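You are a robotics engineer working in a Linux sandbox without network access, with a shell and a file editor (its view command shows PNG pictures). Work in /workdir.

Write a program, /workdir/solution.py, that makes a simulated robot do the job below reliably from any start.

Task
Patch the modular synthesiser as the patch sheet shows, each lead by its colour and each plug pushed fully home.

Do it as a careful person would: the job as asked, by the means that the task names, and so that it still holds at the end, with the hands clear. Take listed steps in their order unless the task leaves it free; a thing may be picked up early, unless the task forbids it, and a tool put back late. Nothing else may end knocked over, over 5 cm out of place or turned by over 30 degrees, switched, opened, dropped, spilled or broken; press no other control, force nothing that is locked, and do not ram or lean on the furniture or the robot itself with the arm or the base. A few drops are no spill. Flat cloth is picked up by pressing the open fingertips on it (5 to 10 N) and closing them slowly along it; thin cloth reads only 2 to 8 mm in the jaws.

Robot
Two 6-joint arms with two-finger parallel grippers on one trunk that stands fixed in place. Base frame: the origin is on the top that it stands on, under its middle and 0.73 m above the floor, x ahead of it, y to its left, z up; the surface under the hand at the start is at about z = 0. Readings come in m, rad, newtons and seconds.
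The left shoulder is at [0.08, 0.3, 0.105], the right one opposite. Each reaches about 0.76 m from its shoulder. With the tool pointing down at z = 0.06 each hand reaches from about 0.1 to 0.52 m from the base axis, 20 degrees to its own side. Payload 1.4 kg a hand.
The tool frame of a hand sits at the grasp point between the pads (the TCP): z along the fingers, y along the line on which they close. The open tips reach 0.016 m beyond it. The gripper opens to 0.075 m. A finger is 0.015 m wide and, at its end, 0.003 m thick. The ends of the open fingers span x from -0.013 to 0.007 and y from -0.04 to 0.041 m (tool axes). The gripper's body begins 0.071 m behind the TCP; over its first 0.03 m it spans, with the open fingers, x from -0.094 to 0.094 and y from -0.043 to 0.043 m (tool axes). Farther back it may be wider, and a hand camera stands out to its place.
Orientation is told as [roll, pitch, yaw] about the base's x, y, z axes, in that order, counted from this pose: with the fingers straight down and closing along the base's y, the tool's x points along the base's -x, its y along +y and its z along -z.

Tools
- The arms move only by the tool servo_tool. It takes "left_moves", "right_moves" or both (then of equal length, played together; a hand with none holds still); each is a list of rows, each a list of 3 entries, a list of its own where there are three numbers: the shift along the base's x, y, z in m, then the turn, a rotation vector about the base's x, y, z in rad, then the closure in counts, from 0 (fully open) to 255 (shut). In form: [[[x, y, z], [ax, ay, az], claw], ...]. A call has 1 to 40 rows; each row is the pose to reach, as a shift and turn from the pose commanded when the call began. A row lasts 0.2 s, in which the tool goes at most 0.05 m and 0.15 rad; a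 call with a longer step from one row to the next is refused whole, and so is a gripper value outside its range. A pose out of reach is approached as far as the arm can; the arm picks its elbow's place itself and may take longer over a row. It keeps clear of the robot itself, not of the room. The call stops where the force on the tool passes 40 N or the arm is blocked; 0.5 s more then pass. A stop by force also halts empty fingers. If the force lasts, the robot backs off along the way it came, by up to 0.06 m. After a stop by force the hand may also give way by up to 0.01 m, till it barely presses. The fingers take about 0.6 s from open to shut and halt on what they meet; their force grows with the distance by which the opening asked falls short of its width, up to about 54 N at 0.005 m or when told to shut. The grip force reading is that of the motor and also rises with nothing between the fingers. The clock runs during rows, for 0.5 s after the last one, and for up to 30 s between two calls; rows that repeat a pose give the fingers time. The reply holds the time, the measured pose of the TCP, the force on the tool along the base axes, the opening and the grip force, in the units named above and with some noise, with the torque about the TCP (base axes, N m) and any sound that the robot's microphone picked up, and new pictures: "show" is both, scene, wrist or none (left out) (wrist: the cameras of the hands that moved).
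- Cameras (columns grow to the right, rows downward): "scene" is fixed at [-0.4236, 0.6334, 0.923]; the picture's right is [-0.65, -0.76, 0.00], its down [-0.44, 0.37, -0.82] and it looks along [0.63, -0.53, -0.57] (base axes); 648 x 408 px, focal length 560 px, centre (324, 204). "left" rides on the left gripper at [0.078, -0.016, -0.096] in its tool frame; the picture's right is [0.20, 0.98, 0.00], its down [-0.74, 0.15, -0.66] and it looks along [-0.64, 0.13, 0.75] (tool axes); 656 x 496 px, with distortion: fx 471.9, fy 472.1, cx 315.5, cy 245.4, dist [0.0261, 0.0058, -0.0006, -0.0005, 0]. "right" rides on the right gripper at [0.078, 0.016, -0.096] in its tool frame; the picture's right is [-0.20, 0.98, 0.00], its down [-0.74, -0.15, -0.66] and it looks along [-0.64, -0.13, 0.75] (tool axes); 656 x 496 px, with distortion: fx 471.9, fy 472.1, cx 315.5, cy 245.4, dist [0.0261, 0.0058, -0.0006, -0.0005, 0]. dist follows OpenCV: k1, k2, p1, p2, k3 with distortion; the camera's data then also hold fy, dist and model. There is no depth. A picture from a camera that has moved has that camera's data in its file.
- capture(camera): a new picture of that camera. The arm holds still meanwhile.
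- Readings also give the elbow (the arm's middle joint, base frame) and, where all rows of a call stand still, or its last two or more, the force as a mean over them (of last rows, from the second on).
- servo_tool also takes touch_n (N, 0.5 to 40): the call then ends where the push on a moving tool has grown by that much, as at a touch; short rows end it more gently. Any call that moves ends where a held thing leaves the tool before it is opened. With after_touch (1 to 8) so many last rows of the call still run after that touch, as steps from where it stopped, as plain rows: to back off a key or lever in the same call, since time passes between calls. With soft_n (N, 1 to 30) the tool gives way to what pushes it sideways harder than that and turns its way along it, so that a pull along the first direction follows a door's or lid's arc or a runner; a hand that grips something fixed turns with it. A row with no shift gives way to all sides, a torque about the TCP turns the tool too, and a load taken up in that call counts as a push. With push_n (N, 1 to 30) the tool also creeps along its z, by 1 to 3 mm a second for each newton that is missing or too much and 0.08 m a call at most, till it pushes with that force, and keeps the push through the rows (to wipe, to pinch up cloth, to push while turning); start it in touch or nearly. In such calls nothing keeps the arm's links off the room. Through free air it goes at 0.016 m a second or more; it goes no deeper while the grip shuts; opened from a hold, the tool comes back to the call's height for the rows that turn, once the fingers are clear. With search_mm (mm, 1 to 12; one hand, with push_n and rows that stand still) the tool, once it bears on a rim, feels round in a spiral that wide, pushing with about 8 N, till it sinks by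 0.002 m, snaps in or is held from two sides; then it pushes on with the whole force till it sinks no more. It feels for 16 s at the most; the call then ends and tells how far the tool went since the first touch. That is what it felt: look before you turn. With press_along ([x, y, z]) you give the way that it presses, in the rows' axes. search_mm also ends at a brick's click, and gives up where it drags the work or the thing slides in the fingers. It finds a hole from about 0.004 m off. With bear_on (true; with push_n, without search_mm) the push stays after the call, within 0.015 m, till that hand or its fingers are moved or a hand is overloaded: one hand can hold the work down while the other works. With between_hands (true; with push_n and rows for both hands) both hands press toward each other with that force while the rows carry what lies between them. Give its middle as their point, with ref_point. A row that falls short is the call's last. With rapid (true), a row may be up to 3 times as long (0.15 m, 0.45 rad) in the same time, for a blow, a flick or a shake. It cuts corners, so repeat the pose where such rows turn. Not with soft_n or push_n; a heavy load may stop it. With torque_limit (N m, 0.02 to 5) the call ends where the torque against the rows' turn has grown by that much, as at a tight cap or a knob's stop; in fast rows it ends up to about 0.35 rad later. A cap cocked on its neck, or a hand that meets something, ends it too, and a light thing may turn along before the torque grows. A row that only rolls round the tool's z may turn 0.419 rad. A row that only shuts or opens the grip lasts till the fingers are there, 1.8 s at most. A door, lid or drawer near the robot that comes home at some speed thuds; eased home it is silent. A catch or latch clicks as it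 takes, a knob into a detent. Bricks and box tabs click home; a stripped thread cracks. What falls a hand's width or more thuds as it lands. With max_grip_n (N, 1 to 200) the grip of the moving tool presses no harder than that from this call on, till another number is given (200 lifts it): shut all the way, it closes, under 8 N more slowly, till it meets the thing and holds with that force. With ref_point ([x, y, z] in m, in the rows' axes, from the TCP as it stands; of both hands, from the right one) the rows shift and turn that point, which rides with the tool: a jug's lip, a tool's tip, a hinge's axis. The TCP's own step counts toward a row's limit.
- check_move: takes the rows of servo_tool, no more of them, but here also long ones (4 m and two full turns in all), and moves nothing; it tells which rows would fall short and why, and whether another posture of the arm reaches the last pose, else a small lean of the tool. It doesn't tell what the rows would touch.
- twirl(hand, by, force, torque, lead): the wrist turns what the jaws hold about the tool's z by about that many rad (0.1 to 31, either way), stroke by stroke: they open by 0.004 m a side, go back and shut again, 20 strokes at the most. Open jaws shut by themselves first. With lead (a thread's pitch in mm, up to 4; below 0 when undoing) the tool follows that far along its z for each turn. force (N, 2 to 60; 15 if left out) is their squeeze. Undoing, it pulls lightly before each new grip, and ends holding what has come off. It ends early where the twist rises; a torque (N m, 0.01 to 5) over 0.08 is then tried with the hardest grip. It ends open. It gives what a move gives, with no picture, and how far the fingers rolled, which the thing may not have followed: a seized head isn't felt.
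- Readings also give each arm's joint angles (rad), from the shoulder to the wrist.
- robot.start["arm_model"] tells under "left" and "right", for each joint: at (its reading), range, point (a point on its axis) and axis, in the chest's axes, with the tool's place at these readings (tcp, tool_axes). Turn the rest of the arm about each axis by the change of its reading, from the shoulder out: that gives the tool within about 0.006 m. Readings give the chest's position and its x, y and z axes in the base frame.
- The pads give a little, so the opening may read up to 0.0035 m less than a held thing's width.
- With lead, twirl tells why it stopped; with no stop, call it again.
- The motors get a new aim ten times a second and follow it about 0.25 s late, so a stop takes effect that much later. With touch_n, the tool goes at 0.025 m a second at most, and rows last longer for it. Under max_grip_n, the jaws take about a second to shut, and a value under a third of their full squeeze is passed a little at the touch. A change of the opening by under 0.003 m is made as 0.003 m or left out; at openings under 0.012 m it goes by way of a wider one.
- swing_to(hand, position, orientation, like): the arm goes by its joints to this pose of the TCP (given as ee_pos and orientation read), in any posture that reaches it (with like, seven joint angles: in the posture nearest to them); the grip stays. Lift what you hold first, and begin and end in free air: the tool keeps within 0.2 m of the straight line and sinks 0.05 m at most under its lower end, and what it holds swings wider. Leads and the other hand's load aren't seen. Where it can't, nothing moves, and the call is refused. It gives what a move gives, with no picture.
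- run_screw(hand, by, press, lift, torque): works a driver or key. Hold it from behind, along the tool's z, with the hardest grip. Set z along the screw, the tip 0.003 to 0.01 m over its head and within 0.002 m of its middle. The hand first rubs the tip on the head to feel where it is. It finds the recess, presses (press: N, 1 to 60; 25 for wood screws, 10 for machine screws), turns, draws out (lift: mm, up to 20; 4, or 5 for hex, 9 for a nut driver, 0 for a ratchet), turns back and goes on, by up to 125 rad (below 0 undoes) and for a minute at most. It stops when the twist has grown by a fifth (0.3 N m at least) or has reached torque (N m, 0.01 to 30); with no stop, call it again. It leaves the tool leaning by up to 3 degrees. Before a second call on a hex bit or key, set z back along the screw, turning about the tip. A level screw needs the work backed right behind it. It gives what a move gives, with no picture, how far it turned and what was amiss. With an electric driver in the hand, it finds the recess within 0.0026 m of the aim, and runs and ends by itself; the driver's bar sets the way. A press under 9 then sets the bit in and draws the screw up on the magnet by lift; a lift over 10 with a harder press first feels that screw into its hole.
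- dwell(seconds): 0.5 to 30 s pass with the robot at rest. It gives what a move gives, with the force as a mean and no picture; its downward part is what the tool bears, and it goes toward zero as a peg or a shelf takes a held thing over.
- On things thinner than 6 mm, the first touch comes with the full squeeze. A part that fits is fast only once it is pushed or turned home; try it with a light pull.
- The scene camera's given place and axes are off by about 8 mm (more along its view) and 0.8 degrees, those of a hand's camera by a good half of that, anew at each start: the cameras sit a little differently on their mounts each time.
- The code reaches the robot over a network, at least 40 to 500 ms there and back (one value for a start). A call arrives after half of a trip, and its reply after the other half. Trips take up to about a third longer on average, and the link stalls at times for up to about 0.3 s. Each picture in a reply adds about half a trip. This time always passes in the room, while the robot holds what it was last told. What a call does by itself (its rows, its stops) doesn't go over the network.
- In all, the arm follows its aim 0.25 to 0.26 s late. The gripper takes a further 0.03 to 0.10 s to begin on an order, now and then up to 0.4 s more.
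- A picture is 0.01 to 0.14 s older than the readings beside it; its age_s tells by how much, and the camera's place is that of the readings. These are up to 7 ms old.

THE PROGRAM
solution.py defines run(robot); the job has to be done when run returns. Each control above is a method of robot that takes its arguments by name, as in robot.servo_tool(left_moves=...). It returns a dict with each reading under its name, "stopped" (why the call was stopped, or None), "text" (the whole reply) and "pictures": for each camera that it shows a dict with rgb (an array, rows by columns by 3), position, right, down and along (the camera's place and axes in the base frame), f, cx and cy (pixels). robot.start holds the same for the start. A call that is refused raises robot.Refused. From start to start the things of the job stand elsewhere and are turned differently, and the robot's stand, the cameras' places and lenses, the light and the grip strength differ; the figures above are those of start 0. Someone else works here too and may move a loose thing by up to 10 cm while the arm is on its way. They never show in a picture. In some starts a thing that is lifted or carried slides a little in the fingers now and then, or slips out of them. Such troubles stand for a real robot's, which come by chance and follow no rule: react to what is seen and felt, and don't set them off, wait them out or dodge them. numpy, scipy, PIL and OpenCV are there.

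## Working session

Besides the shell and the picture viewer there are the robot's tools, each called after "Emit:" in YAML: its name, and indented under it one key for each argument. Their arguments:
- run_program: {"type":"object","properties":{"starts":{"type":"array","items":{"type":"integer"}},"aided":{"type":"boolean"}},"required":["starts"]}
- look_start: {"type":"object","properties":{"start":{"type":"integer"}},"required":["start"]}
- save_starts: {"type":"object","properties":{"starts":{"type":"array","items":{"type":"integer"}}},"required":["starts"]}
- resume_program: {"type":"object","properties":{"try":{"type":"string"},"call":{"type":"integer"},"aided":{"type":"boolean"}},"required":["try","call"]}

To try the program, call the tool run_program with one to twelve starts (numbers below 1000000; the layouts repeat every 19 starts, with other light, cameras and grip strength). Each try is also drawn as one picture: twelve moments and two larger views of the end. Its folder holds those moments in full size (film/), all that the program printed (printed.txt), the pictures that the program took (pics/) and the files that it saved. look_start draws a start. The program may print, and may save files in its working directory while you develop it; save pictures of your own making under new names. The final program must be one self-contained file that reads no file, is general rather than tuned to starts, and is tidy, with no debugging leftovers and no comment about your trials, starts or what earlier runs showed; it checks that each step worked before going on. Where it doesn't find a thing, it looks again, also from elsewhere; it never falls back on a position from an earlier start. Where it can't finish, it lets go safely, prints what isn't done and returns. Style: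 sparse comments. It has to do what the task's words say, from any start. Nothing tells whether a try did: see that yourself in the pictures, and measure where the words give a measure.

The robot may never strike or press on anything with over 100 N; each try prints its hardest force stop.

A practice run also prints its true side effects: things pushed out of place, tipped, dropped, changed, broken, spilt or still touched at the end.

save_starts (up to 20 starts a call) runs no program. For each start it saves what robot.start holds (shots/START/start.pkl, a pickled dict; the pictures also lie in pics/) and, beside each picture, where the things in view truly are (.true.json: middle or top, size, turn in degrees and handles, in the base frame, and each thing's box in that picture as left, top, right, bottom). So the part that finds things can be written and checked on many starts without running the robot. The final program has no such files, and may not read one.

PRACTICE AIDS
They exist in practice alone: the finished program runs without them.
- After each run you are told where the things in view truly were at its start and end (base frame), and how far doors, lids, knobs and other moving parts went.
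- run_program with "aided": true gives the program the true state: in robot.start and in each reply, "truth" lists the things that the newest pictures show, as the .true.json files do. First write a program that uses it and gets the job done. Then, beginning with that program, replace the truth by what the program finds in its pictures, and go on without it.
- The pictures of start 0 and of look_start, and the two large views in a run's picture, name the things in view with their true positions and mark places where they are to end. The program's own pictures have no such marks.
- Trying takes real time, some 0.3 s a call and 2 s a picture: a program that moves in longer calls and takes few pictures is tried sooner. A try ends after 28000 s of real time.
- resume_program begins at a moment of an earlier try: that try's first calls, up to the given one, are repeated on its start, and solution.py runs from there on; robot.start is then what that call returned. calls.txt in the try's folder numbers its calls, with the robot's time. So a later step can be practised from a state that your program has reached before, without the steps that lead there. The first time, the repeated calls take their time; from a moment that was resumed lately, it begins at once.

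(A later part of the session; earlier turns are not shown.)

View /workdir/pics/m0.png

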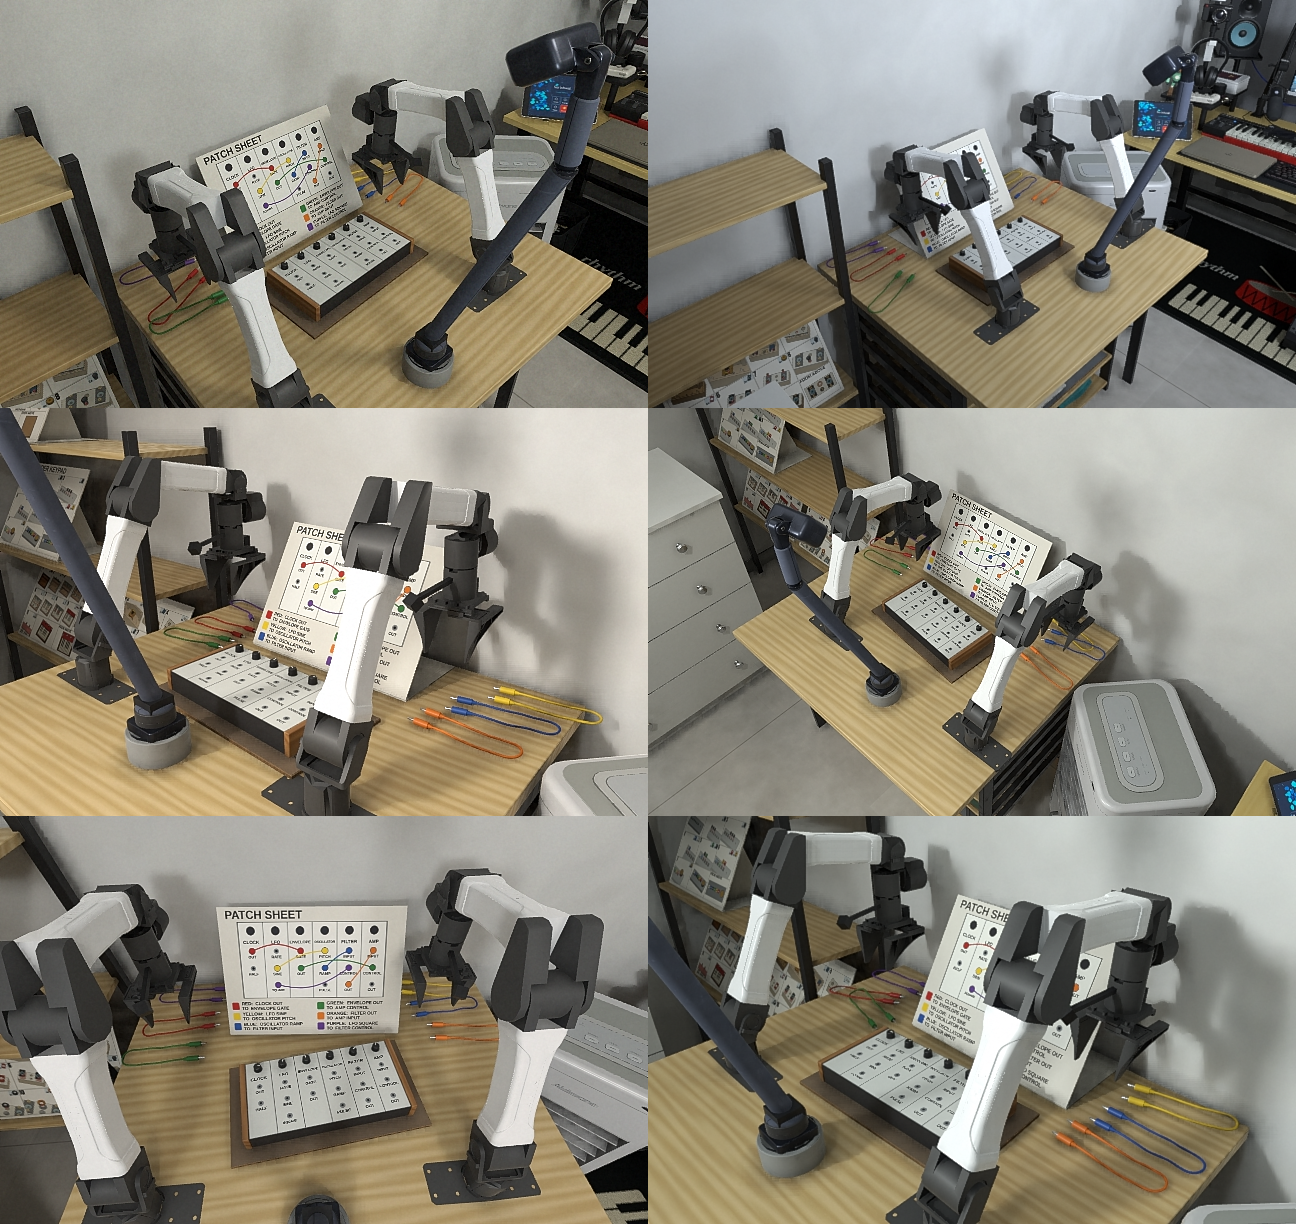

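View /workdir/pics/m6.png

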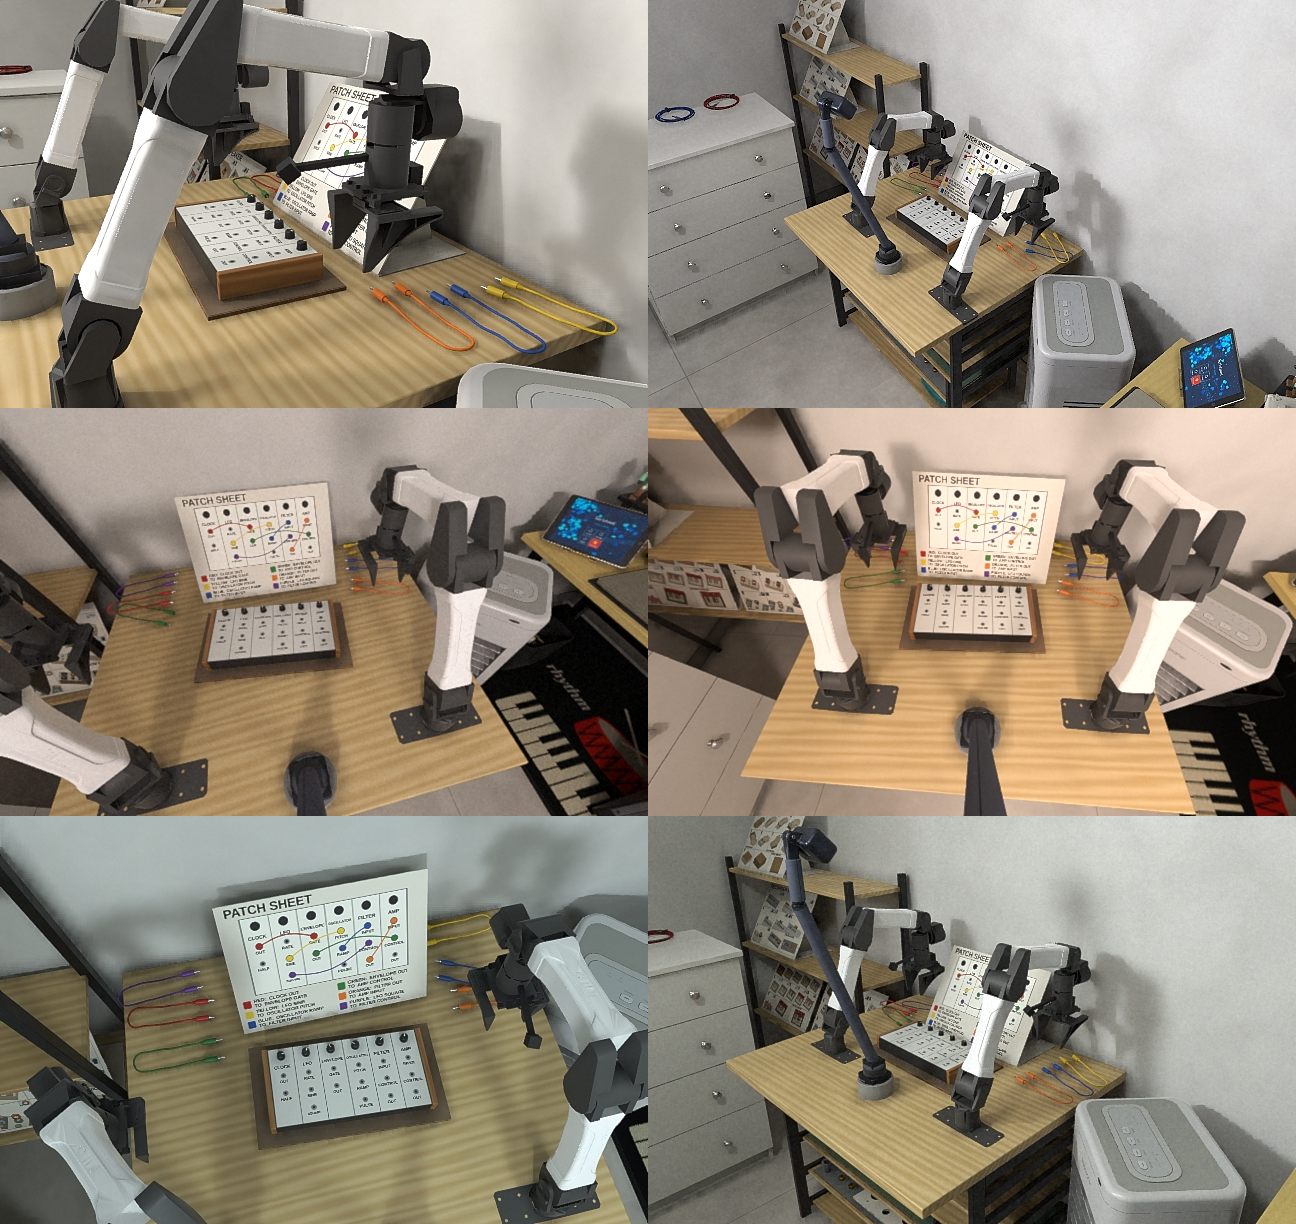

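View /workdir/pics/m12.png

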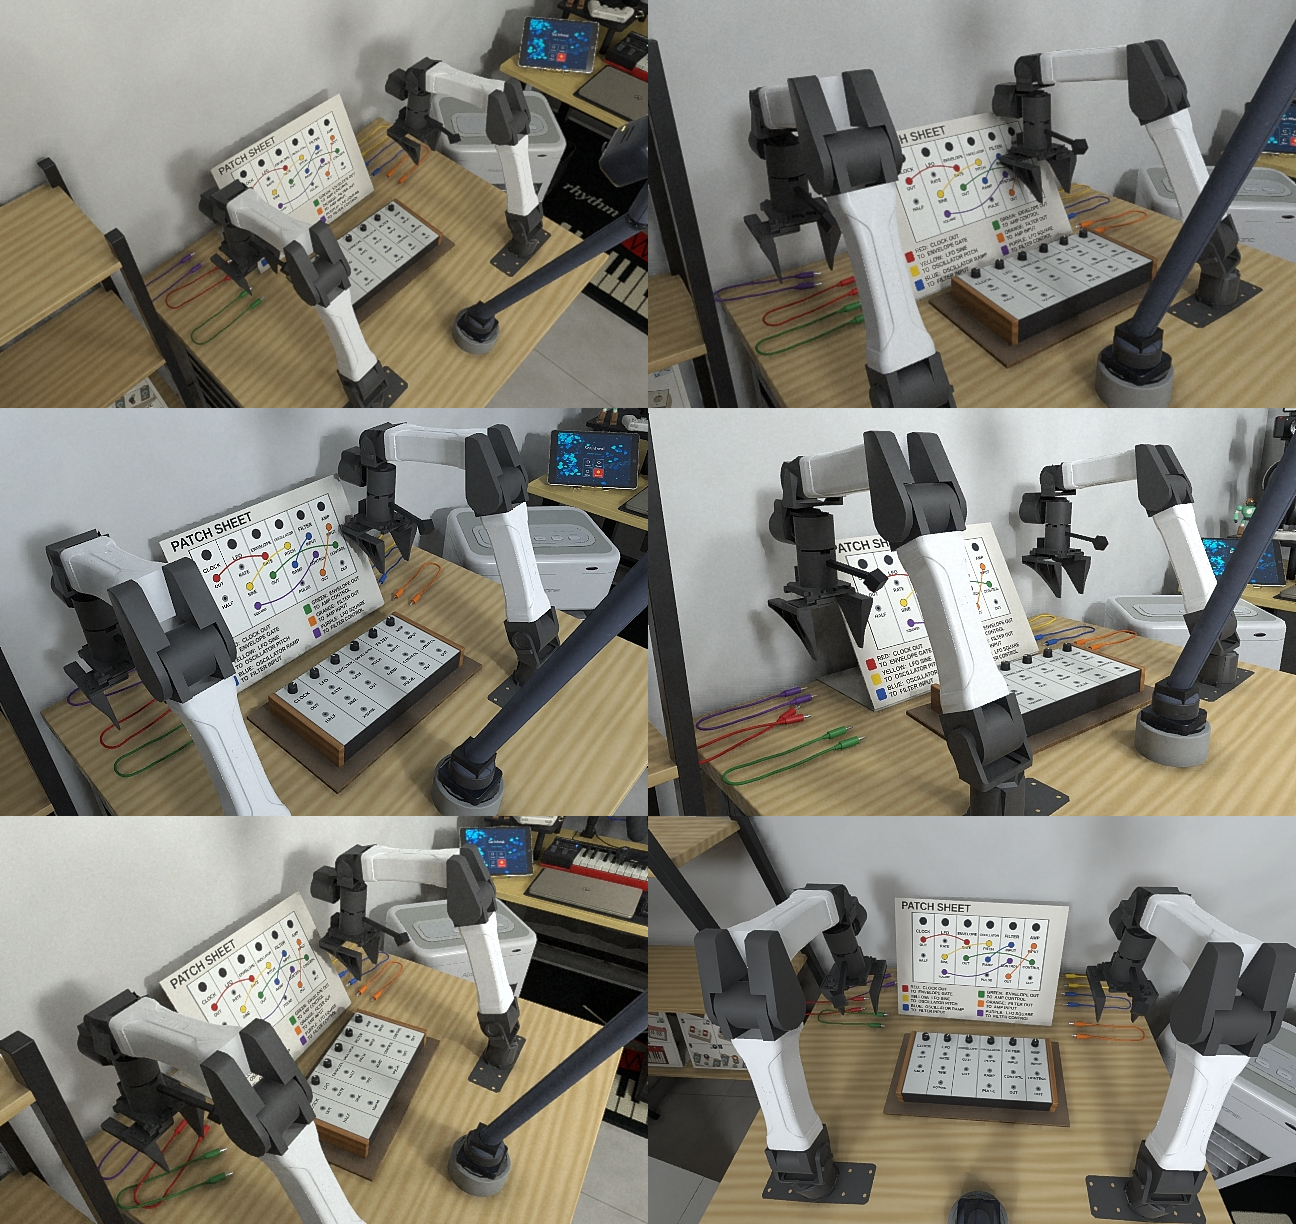

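View /workdir/pics/z.png

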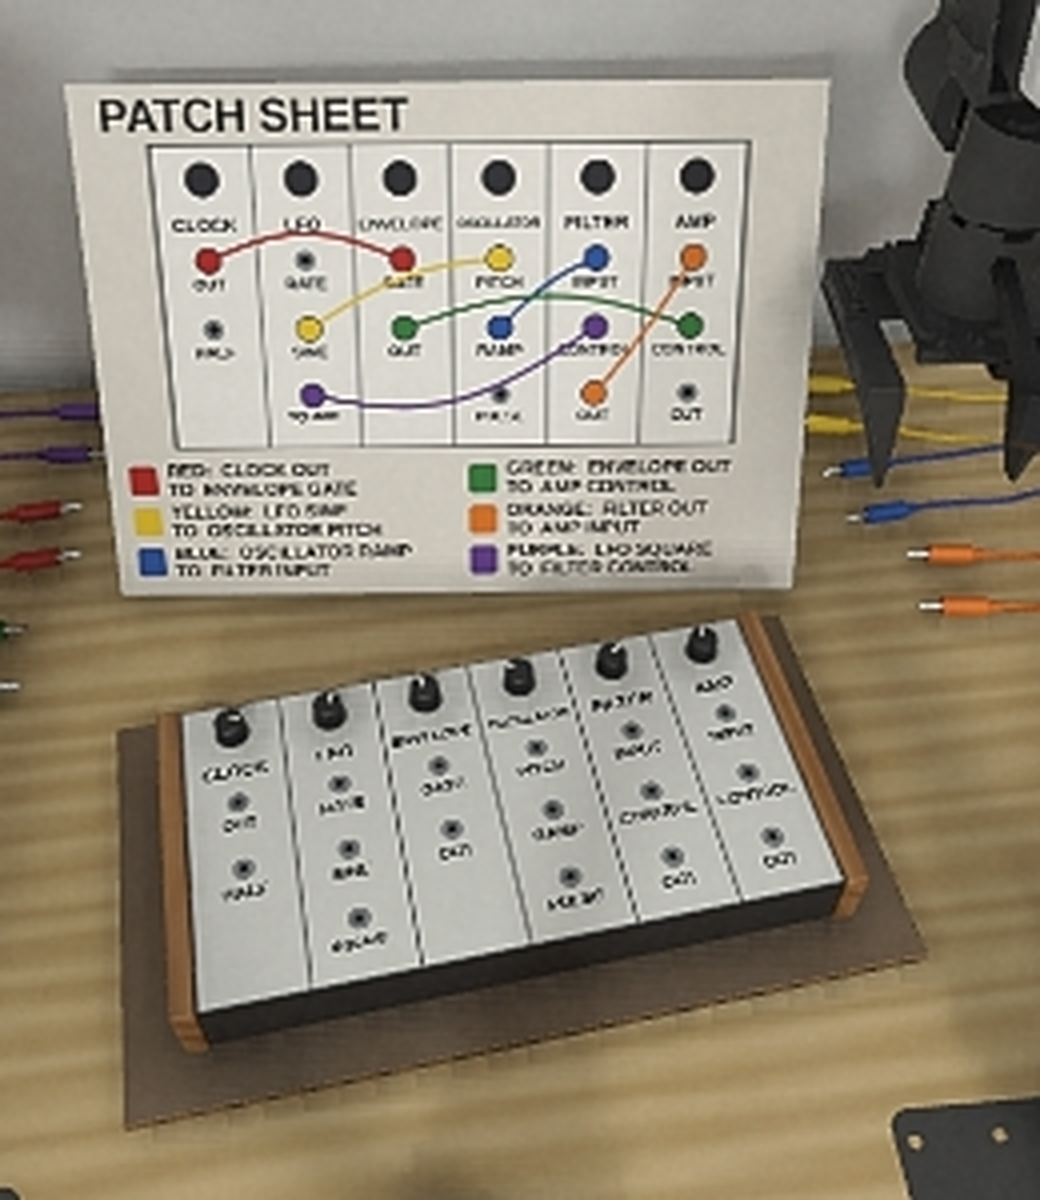

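View /workdir/pics/m_left.png

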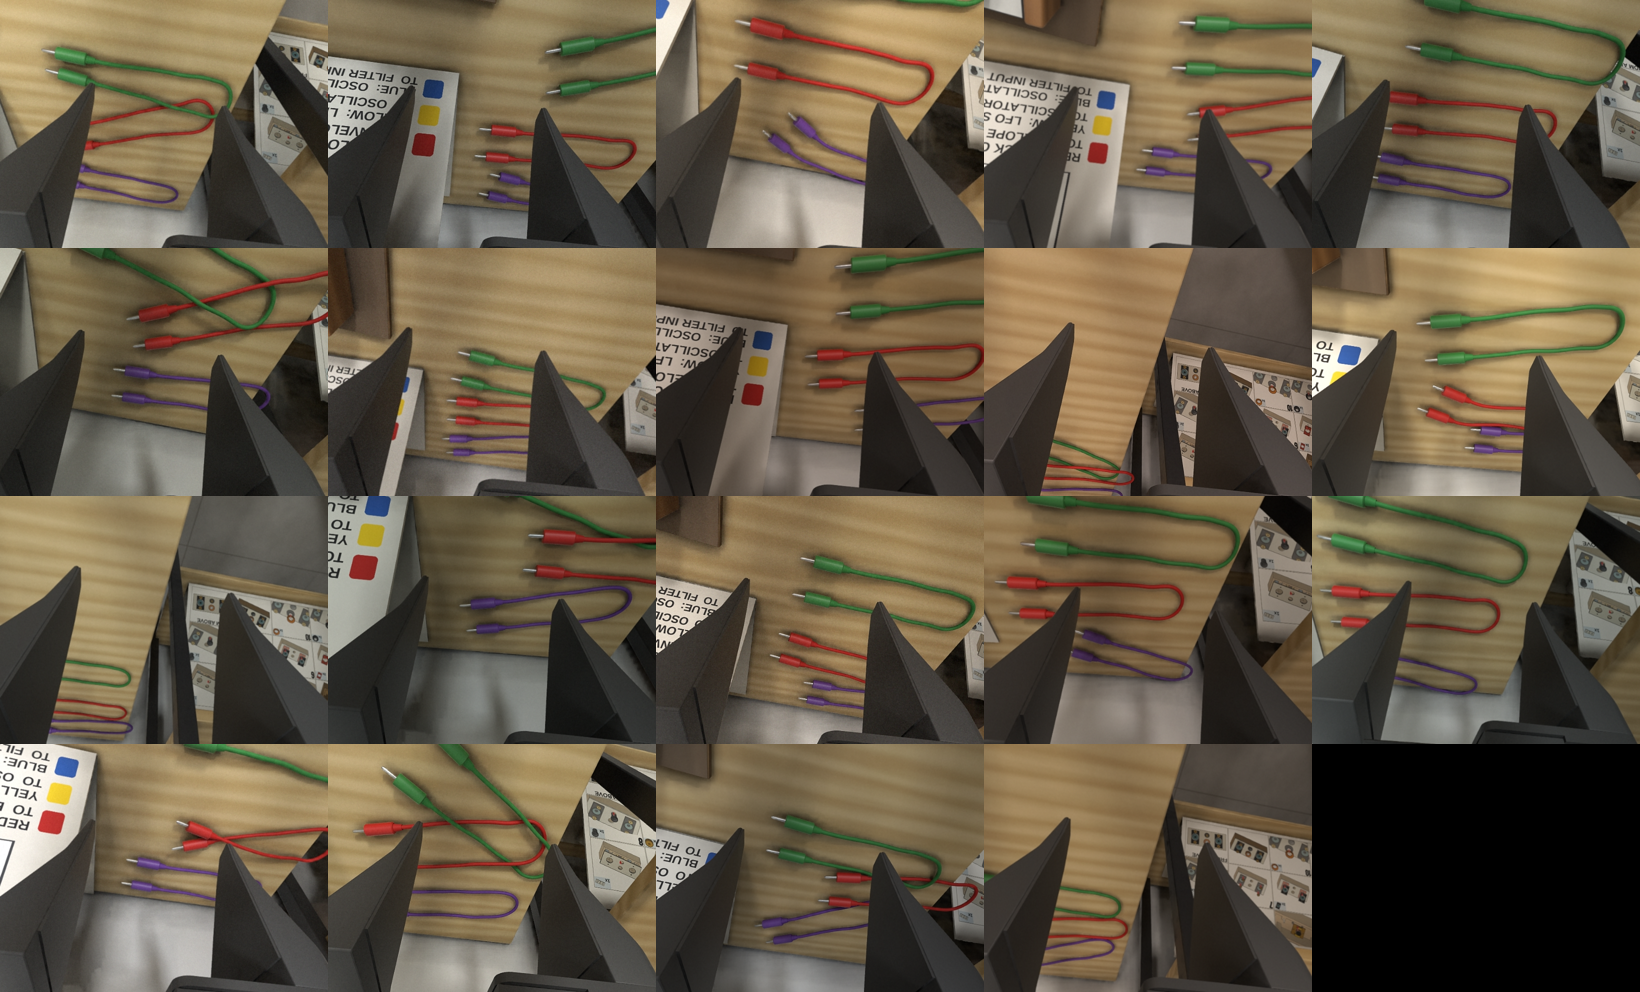

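View /workdir/pics/m_right.png

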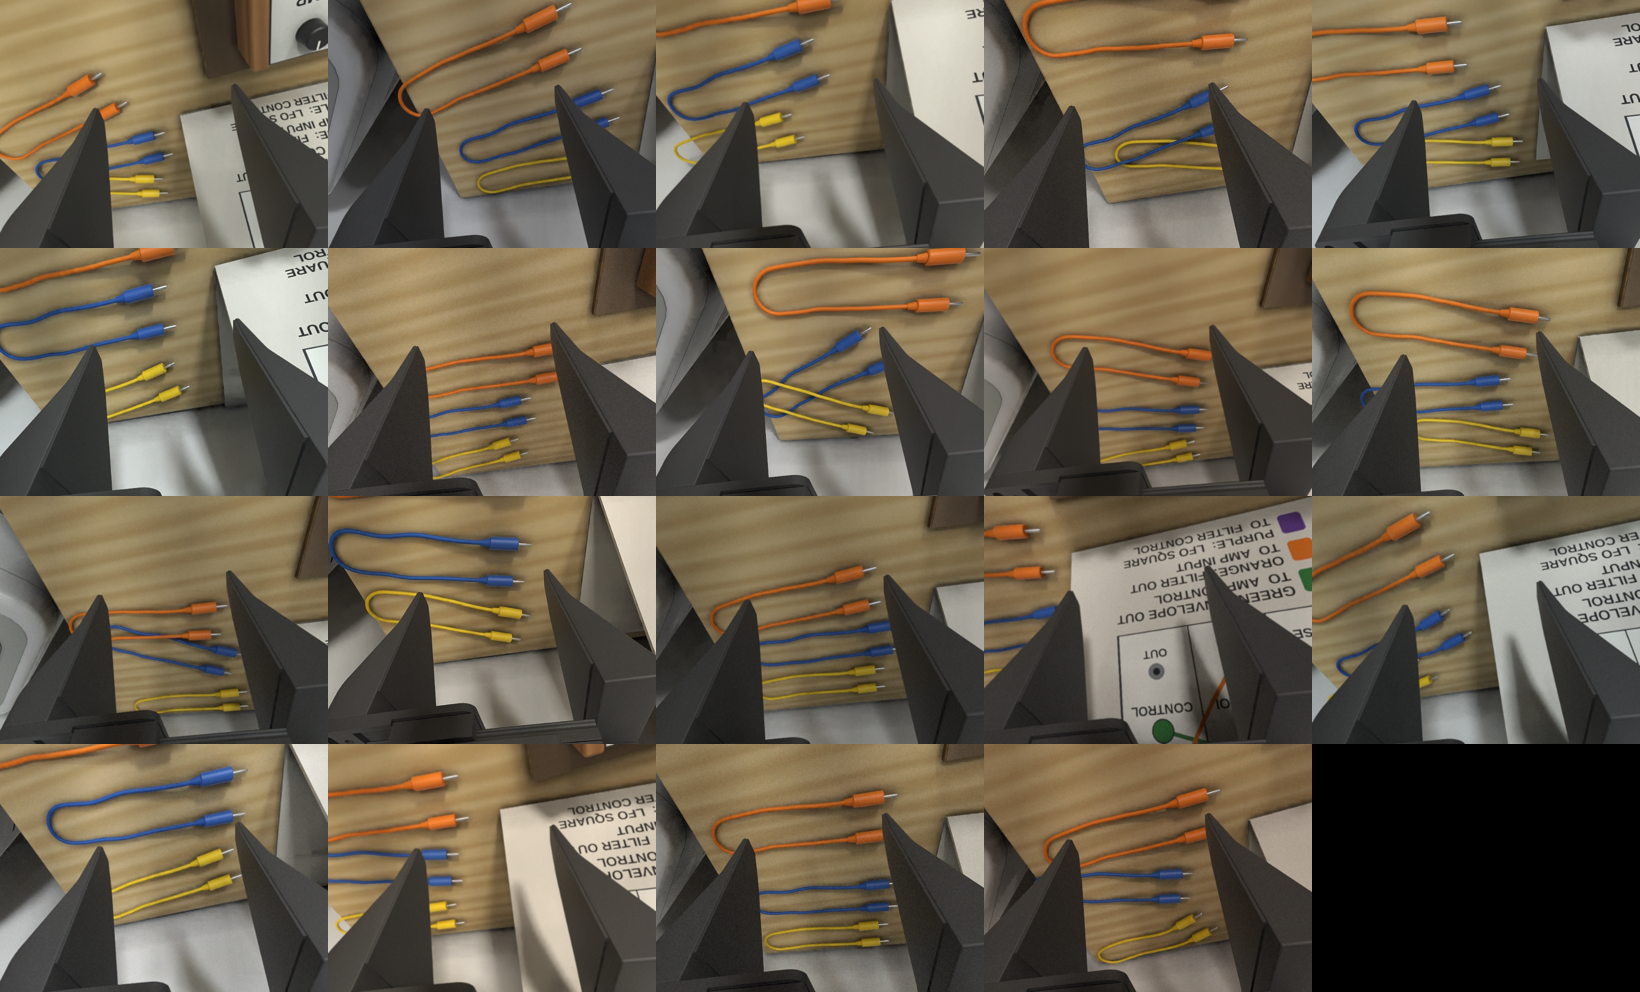

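```bash
mkdir -p /workdir/dev; cd /workdir; cat > dev/kin0.py <<'EOF'
import numpy as np, pickle
from scipy.spatial.transform import Rotation as Rot
R0=np.diag([-1.,1,-1])
def rot(v):
    v=np.asarray(v,float); a=np.linalg.norm(v)
    if a<1e-12: return np.eye(3)
    k=v/a; K=np.array([[0,-k[2],k[1]],[k[2],0,-k[0]],[-k[1],k[0],0]])
    return np.eye(3)+np.sin(a)*K+(1-np.cos(a))*K@K
class Kin:
    J=[0,1,3,4,5,6]
    def __init__(s,m,chest):
        s.at=np.array(m['at'])[s.J]; s.rng=np.array(m['range'])[s.J]
        s.pt=np.array(m['point'])[s.J]+chest; s.ax=np.array(m['axis'])[s.J]; s.ax/=np.linalg.norm(s.ax,axis=1)[:,None]
        s.tcp=np.array(m['tcp'])+chest; s.R=Rot.from_matrix(np.array(m['tool_axes']).T).as_matrix()
    def fk(s,q):
        R=np.eye(3);t=np.zeros(3);P=[];A=[]
        for i in range(6):
            P.append(R@s.pt[i]+t);A.append(R@s.ax[i])
            Q=rot(s.ax[i]*(q[i]-s.at[i])); t=t+R@(s.pt[i]-Q@s.pt[i]); R=R@Q
        return R@s.tcp+t,R@s.R,np.array(P),np.array(A)
    def ik(s,p,R,q=None):
        q=(s.at if q is None else q).copy()
        for it in range(80):
            p1,R1,P,A=s.fk(q)
            e=np.r_[p-p1,0.2*Rot.from_matrix(R@R1.T).as_rotvec()]
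            if np.linalg.norm(e)<1e-4: break
            Jm=np.vstack([np.cross(A,p1-P).T,0.2*A.T])
            d=np.linalg.solve(Jm.T@Jm+1e-4*np.eye(6),Jm.T@e)
            q=np.clip(q+d*min(1,0.4/abs(d).max()),s.rng[:,0],s.rng[:,1])
        return q,np.linalg.norm(e)
def pickR(az,al):
    d=np.array([np.cos(az),np.sin(az),0]);u=np.array([0,0,1.])
    z=d*np.cos(al)-u*np.sin(al); x=d*np.sin(al)+u*np.cos(al)
    return np.c_[x,np.cross(z,x),z]
def insR(az,al):
    return rot([0,0,az])@rot([0,-al,0])@R0
if __name__=='__main__':
    np.set_printoptions(precision=2,suppress=True,linewidth=200)
    d=pickle.load(open('shots/0/start.pkl','rb'))
    k=Kin(d['arm_model']['left'],np.array(d['chest position']))
    F=np.diag([-1.,-1,1])
    for opt in (1,2):
      for al in ((40,55,70,90) if opt==1 else (60,)):
        print('pick option',opt,'alpha',al,' pin azimuth -180..165')
        for p in [(0.33,0.25),(0.45,0.2),(0.45,0.35),(0.6,0.2),(0.6,0.35),(0.71,0.3),(0.3,0.3),(0.15,0.05),(0.2,0.15),(0.3,0.0)]:
            print(p,''.join('#' if k.ik(np.r_[p,0.006],pickR(np.radians(a),np.radians(al))@(np.eye(3) if opt==1 else F))[1]<1e-3 else '.' for a in range(-180,180,15)),sep='\t')
    for al in (0,20,40,55,-30,-60):
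        print('insert',al)
        for p in [(0.2,0.13),(0.2,0),(0.2,-0.13),(0.3,0.13),(0.3,0),(0.3,-0.13),(0.3,-0.22),(0.4,0.13),(0.4,-0.13)]:
            print(p,''.join('#' if k.ik(np.r_[p,0.07],insR(np.radians(a),np.radians(al)))[1]<1e-3 else '.' for a in range(-180,180,15)),sep='\t')
EOF
python3 dev/kin0.py
python3 -c "
from PIL import Image
W=Image.new('RGB',(1500,750))
W.paste(Image.open('shots/6/pics/000_scene.png').crop((250,30,500,280)).resize((750,750),Image.LANCZOS),(0,0))
W.paste(Image.open('shots/15/pics/000_scene.png').crop((60,30,310,280)).resize((750,750),Image.LANCZOS),(750,0)); W.save('pics/z.png')"
```

```text
pick option 1 alpha 40  pin azimuth -180..165
(0.33, 0.25)	...######.....######....
(0.45, 0.2)	.....###.......###......
(0.45, 0.35)	......####......####....
(0.6, 0.2)	.......#.......#........
(0.6, 0.35)	........#...............
(0.71, 0.3)	........................
(0.3, 0.3)	...#######.....#######..
(0.15, 0.05)	#####......#####.......#
(0.2, 0.15)	#######......########.##
(0.3, 0.0)	..####.......###........
pick option 1 alpha 55  pin azimuth -180..165
(0.33, 0.25)	#########.....##########
(0.45, 0.2)	....####.......####.....
(0.45, 0.35)	.....#####......#####...
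(0.6, 0.2)	.......#.......##.......
(0.6, 0.35)	........#.......##......
(0.71, 0.3)	........................
(0.3, 0.3)	##########.....#########
(0.15, 0.05)	#####........###########
(0.2, 0.15)	#######......###########
(0.3, 0.0)	.#####.......####.......
pick option 1 alpha 70  pin azimuth -180..165
(0.33, 0.25)	#########......#########
(0.45, 0.2)	..######.......######...
(0.45, 0.35)	....######......######..
(0.6, 0.2)	.......#.......##.......
(0.6, 0.35)	........#.......##......
(0.71, 0.3)	........................
(0.3, 0.3)	##########.....#########
(0.15, 0.05)	#####........###########
(0.2, 0.15)	#######......###########
(0.3, 0.0)	######.......######....#
pick option 1 alpha 90  pin azimuth -180..165
(0.33, 0.25)	########.......#########
(0.45, 0.2)	########.......#########
(0.45, 0.35)	#########........#######
(0.6, 0.2)	........................
(0.6, 0.35)	........................
(0.71, 0.3)	........................
(0.3, 0.3)	#########.......########
(0.15, 0.05)	####.........###########
(0.2, 0.15)	######.......###########
(0.3, 0.0)	#####........###########
pick option 2 alpha 60  pin azimuth -180..165
(0.33, 0.25)	.....##############.....
(0.45, 0.2)	....###############.....
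(0.45, 0.35)	......##############....
(0.6, 0.2)	.......#########........
(0.6, 0.35)	........##########......
(0.71, 0.3)	........................
(0.3, 0.3)	.....###############....
(0.15, 0.05)	.##############.........
(0.2, 0.15)	..##############........
(0.3, 0.0)	..##############........
insert 0
(0.2, 0.13)	.#################......
(0.2, 0)	.################.......
(0.2, -0.13)	.###.......#####........
(0.3, 0.13)	..#################.....
(0.3, 0)	.################.......
(0.3, -0.13)	................#.......
(0.3, -0.22)	........................
(0.4, 0.13)	..#################.....
(0.4, -0.13)	........................
insert 20
(0.2, 0.13)	..###############.......
(0.2, 0)	.###############........
(0.2, -0.13)	.##############.........
(0.3, 0.13)	...###############......
(0.3, 0)	.################.......
(0.3, -0.13)	...###########..........
(0.3, -0.22)	........................
(0.4, 0.13)	...###############......
(0.4, -0.13)	........................
insert 40
(0.2, 0.13)	...############.........
(0.2, 0)	.##############.........
(0.2, -0.13)	..############..........
(0.3, 0.13)	....#############.......
(0.3, 0)	..##############........
(0.3, -0.13)	...###########..........
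(0.3, -0.22)	.....#######............
(0.4, 0.13)	....##############......
(0.4, -0.13)	.....########...........
insert 55
(0.2, 0.13)	....##########..........
(0.2, 0)	..############..........
(0.2, -0.13)	..###########...........
(0.3, 0.13)	....############........
(0.3, 0)	...############.........
(0.3, -0.13)	...###########..........
(0.3, -0.22)	....########............
(0.4, 0.13)	.....############.......
(0.4, -0.13)	....##########..........
insert -30
(0.2, 0.13)	.##################.....
(0.2, 0)	.###........#####.......
(0.2, -0.13)	.#...........###........
(0.3, 0.13)	.######......######.....
(0.3, 0)	.###..........####......
(0.3, -0.13)	.#.............##.......
(0.3, -0.22)	................#.......
(0.4, 0.13)	..####.........#####....
(0.4, -0.13)	.#..............#.......
insert -60
(0.2, 0.13)	.###..........#####.....
(0.2, 0)	##............###.......
(0.2, -0.13)	#.............##........
(0.3, 0.13)	.####...........###.....
(0.3, 0)	.##............###......
(0.3, -0.13)	.#.............##.......
(0.3, -0.22)	...............#........
(0.4, 0.13)	..###............##.....
(0.4, -0.13)	.#..............#.......
```

View /workdir/pics/z.png

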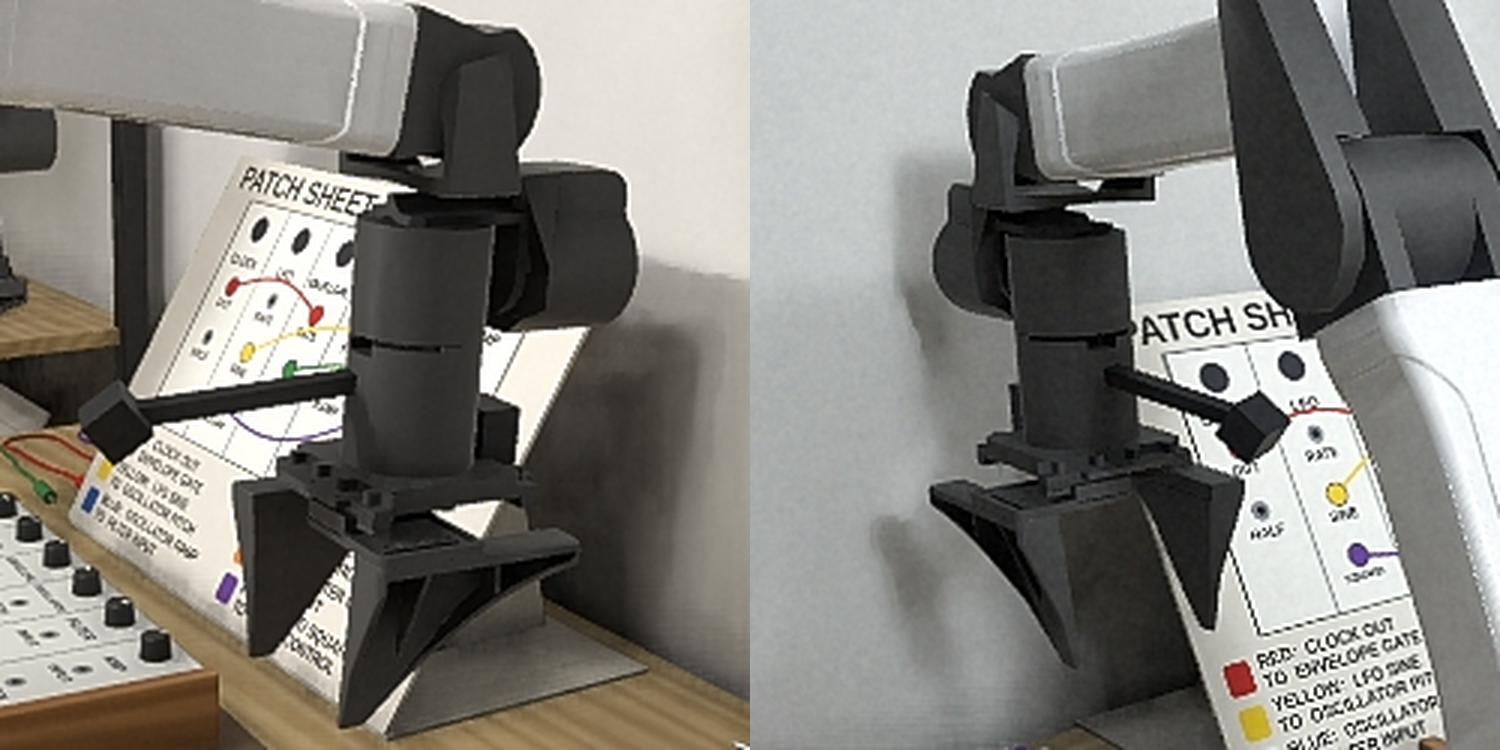

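```bash
cd /workdir; cat > dev/base.py <<'EOF'
import numpy as np, pickle, time, cv2
from scipy.spatial.transform import Rotation as Rot
np.set_printoptions(precision=4,suppress=True,linewidth=200)
R0=np.diag([-1.,1,-1]); UP=np.array([0,0,1.]); rad=np.radians
def rot(v):
    v=np.asarray(v,float); a=np.linalg.norm(v)
    if a<1e-12: return np.eye(3)
    k=v/a; K=np.array([[0,-k[2],k[1]],[k[2],0,-k[0]],[-k[1],k[0],0]])
    return np.eye(3)+np.sin(a)*K+(1-np.cos(a))*K@K
def rvec(R): return Rot.from_matrix(R).as_rotvec()
class Kin:
    J=[0,1,3,4,5,6]
    def __init__(s,m,chest):
        s.at=np.array(m['at'])[s.J]; s.rng=np.array(m['range'])[s.J]
        s.pt=np.array(m['point'])[s.J]+chest; s.ax=np.array(m['axis'])[s.J]; s.ax/=np.linalg.norm(s.ax,axis=1)[:,None]
        s.tcp=np.array(m['tcp'])+chest; s.R=Rot.from_matrix(np.array(m['tool_axes']).T).as_matrix()
    def fk(s,q):
        R=np.eye(3);t=np.zeros(3);P=[];A=[]
        for i in range(6):
            P.append(R@s.pt[i]+t);A.append(R@s.ax[i])
            Q=rot(s.ax[i]*(q[i]-s.at[i])); t=t+R@(s.pt[i]-Q@s.pt[i]); R=R@Q
        return R@s.tcp+t,R@s.R,np.array(P),np.array(A)
    def ik(s,p,R,q=None):
        q=(s.at if q is None else q).copy()
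        for it in range(80):
            p1,R1,P,A=s.fk(q)
            e=np.r_[p-p1,0.2*rvec(R@R1.T)]
            if np.linalg.norm(e)<1e-5: break
            Jm=np.vstack([np.cross(A,p1-P).T,0.2*A.T])
            d=np.linalg.solve(Jm.T@Jm+1e-4*np.eye(6),Jm.T@e)
            q=np.clip(q+d*min(1,0.4/abs(d).max()),s.rng[:,0],s.rng[:,1])
        return q,np.linalg.norm(e)
def pickR(az,al):
    d=np.array([np.cos(az),np.sin(az),0])
    z=d*np.cos(al)-UP*np.sin(al); x=d*np.sin(al)+UP*np.cos(al)
    return np.c_[x,np.cross(z,x),z]
def insR(az,al): return rot([0,0,az])@rot([0,-al,0])@R0
LOG=[]
class Rig:
    def __init__(s,robot,model=None):
        s.r=robot; s.last=robot.start
        am=robot.start.get('arm_model') or model
        s.kin={h:Kin(am[h],np.array(robot.start['chest position'])) for h in('left','right')}
        s.claw={h:0 for h in s.kin}
    def pose(s,h):
        return np.array(s.last[h+'_ee_pos']),Rot.from_euler('xyz',s.last[h+'_orientation']).as_matrix()@R0
    def q(s,h): return np.array(s.last[h+'_joint angles'])[Kin.J]
    def send(s,h,rows,**kw):
        r=s.r.servo_tool(**{h+'_moves':[[list(map(float,a)),list(map(float,b)),int(c)] for a,b,c in rows]},**kw)
        s.last={**s.last,**r}; s.claw[h]=rows[-1][2]
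        if r['stopped']: print('   stopped:',r['stopped'])
        return r
    def rel(s,h,d,w=(0,0,0),claw=None,step=0.04,hold=0,**kw):
        d=np.array(d,float);w=np.array(w,float)
        n=max(1,int(np.ceil(max(np.linalg.norm(d)/step,np.linalg.norm(w)/0.13))))
        c=s.claw[h] if claw is None else claw
        return s.send(h,[(d*min(i,n)/n,w*min(i,n)/n,c) for i in range(1,n+1+hold)],**kw)
    def line(s,h,p,R,**kw):
        p0,Ra=s.pose(h); return s.rel(h,np.array(p)-p0,rvec(R@Ra.T),**kw)
    def go(s,h,p,R,claw=None):
        k=s.kin[h]; q0=s.q(h); q1,e=k.ik(np.array(p),R)
        if e>1e-3: print('   IK short',e,q1)
        p0,Ra=k.fk(q0)[:2]; c=s.claw[h] if claw is None else claw
        for n in range(2,41):
            P=[k.fk(q0+(q1-q0)*i/n)[:2] for i in range(n+1)]
            if all(np.linalg.norm(a[0]-b[0])<0.045 and np.linalg.norm(rvec(a[1]@b[1].T))<0.135 for a,b in zip(P,P[1:])): break
        return s.send(h,[(a-p0,rvec(b@Ra.T),c) for a,b in P[1:]])
    def err(s,h,p,R):
        p0,Ra=s.pose(h); return np.round((p0-p)*1000,1),np.round(np.degrees(rvec(Ra@R.T)),1)
    def state(s,h,tag=''):
        l=s.last; print(tag,'t',l['t'],l[h+'_ee_pos'],l[h+'_orientation'],'F',l[h+'_contact_force'],'open',l[h+'_opening'],l[h+'_gripper_force'])
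    def snap(s,c,tag=''):
        r=s.r.capture(camera=c); s.last={**s.last,**r}
        LOG.append(dict(tag=tag,cam=c,**{k:v for k,v in s.last.items() if k!='arm_model'}))
        return r['pictures'][c]
def dump(): pickle.dump(LOG,open('log.pkl','wb'))
EOF
cat > dev/e1.py <<'EOF'
def run(robot):
    g=Rig(robot)
    print(robot.start.get('truth'))
    try:
        for h,sg in(('left',1),('right',-1)):
            for p,az,al in [((0.27,0.12*sg,0.2),-30*sg,10),((0.3,0.0,0.2),-20*sg,25),((0.3,0.0,0.13),0,10),((0.3,0.08*sg,0.11),0,0),((0.25,0.15*sg,0.2),-40*sg,-10)]:
                R=insR(rad(az),rad(al))
                r=g.go(h,p,R); print(g.err(h,p,R))
                g.line(h,p,R); print(g.err(h,p,R))
                g.snap(h)
            print(r['text']); print(g.last['text']); print(g.last.get('truth'))
            g.go(h,(0.25,0.3*sg,0.2),insR(0,0))
        g.go('right',(0.22,-0.1,0.22),insR(rad(85),rad(50)))
        for az in(0,-90):
            g.go('left',(0.2,0.1,0.17),insR(rad(az),0),claw=214)
            g.snap('right'); g.snap('left'); g.snap('scene')
        g.rel('left',(0,0,0),claw=255); g.snap('left'); g.state('left')
    finally: dump()
EOF
cat dev/base.py dev/e1.py > solution.py
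```

```text
(no output)
```

Emit:
run_program:
  starts: [9]
  aided: true

```text
start 9: the program ran to its end; ended at 46 s after 43 calls; force stops 0; side effects: none; picture: runs/003_start9/film.png
truly, at the start (base frame, m): red patch lead middle [0.552, 0.393, 0.003]; red patch plug middle [0.518, 0.302, 0.006], turned 159.0 degrees; red patch plug middle [0.557, 0.287, 0.006], turned 159.0 degrees; yellow patch lead middle [0.597, -0.347, 0.003]; yellow patch plug middle [0.603, -0.245, 0.006], turned 165.0 degrees; yellow patch plug middle [0.644, -0.256, 0.006], turned 165.0 degrees; blue patch lead middle [0.524, -0.392, 0.003]; blue patch plug middle [0.502, -0.292, 0.006], turned -179.0 degrees; blue patch plug middle [0.544, -0.292, 0.006], turned -179.0 degrees; green patch lead middle [0.424, 0.384, 0.003]; green patch plug middle [0.429, 0.282, 0.006], turned -166.0 degrees; green patch plug middle [0.469, 0.292, 0.006], turned -166.0 degrees; orange patch lead middle [0.418, -0.353, 0.003]; orange patch plug middle [0.426, -0.251, 0.006], turned 164.0 degrees; orange patch plug middle [0.466, -0.262, 0.006], turned 164.0 degrees; purple patch lead middle [0.6, 0.46, 0.003]
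truly, at the end (base frame, m): red patch lead middle [0.552, 0.393, 0.003]; red patch plug middle [0.518, 0.302, 0.006], turned 159.0 degrees; yellow patch lead middle [0.597, -0.347, 0.003]; yellow patch plug middle [0.644, -0.256, 0.006], turned 165.0 degrees; blue patch lead middle [0.524, -0.392, 0.003]; blue patch plug middle [0.502, -0.292, 0.006], turned -179.0 degrees; blue patch plug middle [0.544, -0.292, 0.006], turned -179.0 degrees; green patch lead middle [0.424, 0.384, 0.003]; green patch plug middle [0.469, 0.292, 0.006], turned -166.0 degrees; orange patch lead middle [0.418, -0.353, 0.003]; orange patch plug middle [0.426, -0.251, 0.006], turned 164.0 degrees; orange patch plug middle [0.466, -0.262, 0.006], turned 164.0 degrees; purple patch lead middle [0.6, 0.46, 0.003]; purple patch plug middle [0.578, 0.36, 0.006], turned 179.0 degrees; modular synthesiser middle [0.312, 0.029, 0.037], turned -88.0 degrees; brown work board middle [0.312, 0.029, 0.004], turned -88.0 degrees
006], 'size': [0.012, 0.012, 0.05], 'yaw': 159.0, 'tilt': 90, 'foot_top_z': [0.0, 0.012]}, {'name': 'yellow patch lead', 'centre': [0.597, -0.347, 0.003], 'corners': [[0.599, -0.413, 0.002], [0.638, -0.278, 0.006], [0.597, -0.267, 0.006], [0.568, -0.404, 0.002]], 'top_z': 0.006}, {'name': 'yellow patch plug', 'centre': [0.603, -0.245, 0.006], 'size': [0.012, 0.012, 0.05], 'yaw': 165.0, 'tilt': 90, 'foot_top_z': [0.0, 0.012]}, {'name': 'yellow patch plug', 'centre': [0.644, -0.256, 0.006], 'size': [0.012, 0.012, 0.05], 'yaw': 165.0, 'tilt': 90, 'foot_top_z': [0.0, 0.012]}, {'name': 'blue patch lead', 'centre': [0.524, -0.392, 0.003], 'corners': [[0.506, -0.455, 0.002], [0.539, -0.456, 0.002], [0.544, -0.315, 0.006], [0.502, -0.315, 0.006]], 'top_z': 0.006}, {'name': 'blue patch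 plug', 'centre': [0.502, -0.292, 0.006], 'size': [0.012, 0.012, 0.05], 'yaw': -179.0, 'tilt': 90, 'foot_top_z': [0.0, 0.012]}, {'name': 'blue patch plug', 'centre': [0.544, -0.292, 0.006], 'size': [0.012, 0.012, 0.05], 'yaw': -179.0, 'tilt': 90, 'foot_top_z': [0.0, 0.012]}, {'name': 'green patch lead', 'centre': [0.424, 0.384, 0.003], 'corners': [[0.423, 0.304, 0.006], [0.464, 0.314, 0.006], [0.422, 0.452, 0.002], [0.394, 0.443, 0.002]], 'top_z': 0.006}, {'name': 'green patch plug', 'centre': [0.429, 0.282, 0.006], 'size': [0.012, 0.012, 0.05], 'yaw': -166.0, 'tilt': 90, 'foot_top_z': [0.0, 0.012]}, {'name': 'green patch plug', 'centre': [0.469, 0.292, 0.006], 'size': [0.012, 0.012, 0.05], 'yaw': -166.0, 'tilt': 90, 'foot_top_z': [0.0, 0.012]}, {'name': 'orange patch lead', 'centre': [0.418, -0.353, 0.003], 'corners': [[0.419, -0.418, 0.002], [0.46, -0.284, 0.006], [0.419, -0.273, 0.006], [0.388, -0.41, 0.002]], 'top_z': 0.006}, {'name': 'orange patch plug', 'centre': [0.426, -0.251, 0.006], 'size': [0.012, 0.012, 0.05], 'yaw': 164.0, 'tilt': 90, 'foot_top_z': [0.0, 0.012]}, {'name': 'orange patch plug', 'centre': [0.466, -0.262, 0.006], 'size': [0.012, 0.012, 0.05], 'yaw': 164.0, 'tilt': 90, 'foot_top_z': [0.0, 0.012]}, {'name': 'purple patch plug', 'centre': [0.578, 0.36, 0.006], 'size': [0.012, 0.012, 0.05], 'yaw': 179.0, 'tilt': 90, 'foot_top_z': [0.0, 0.012]}, {'name': 'modular synthesiser', 'centre': [0.312, 0.029, 0.037], 'size': [0.338, 0.168, 0.057], 'yaw': -88.0, 'tilt': 0, 'foot_top_z': [0.008, 0.065]}]
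   IK short 0.028673730732100722 [-0.0004 -0.103   1.6176  1.5359  1.5708 -0.0003]
 t 45.9 [0.2007, 0.1021, 0.169] [0.004, 0.004, -1.555] F [-0.6, 1.8, -1.7] open 0.0 40.2
```

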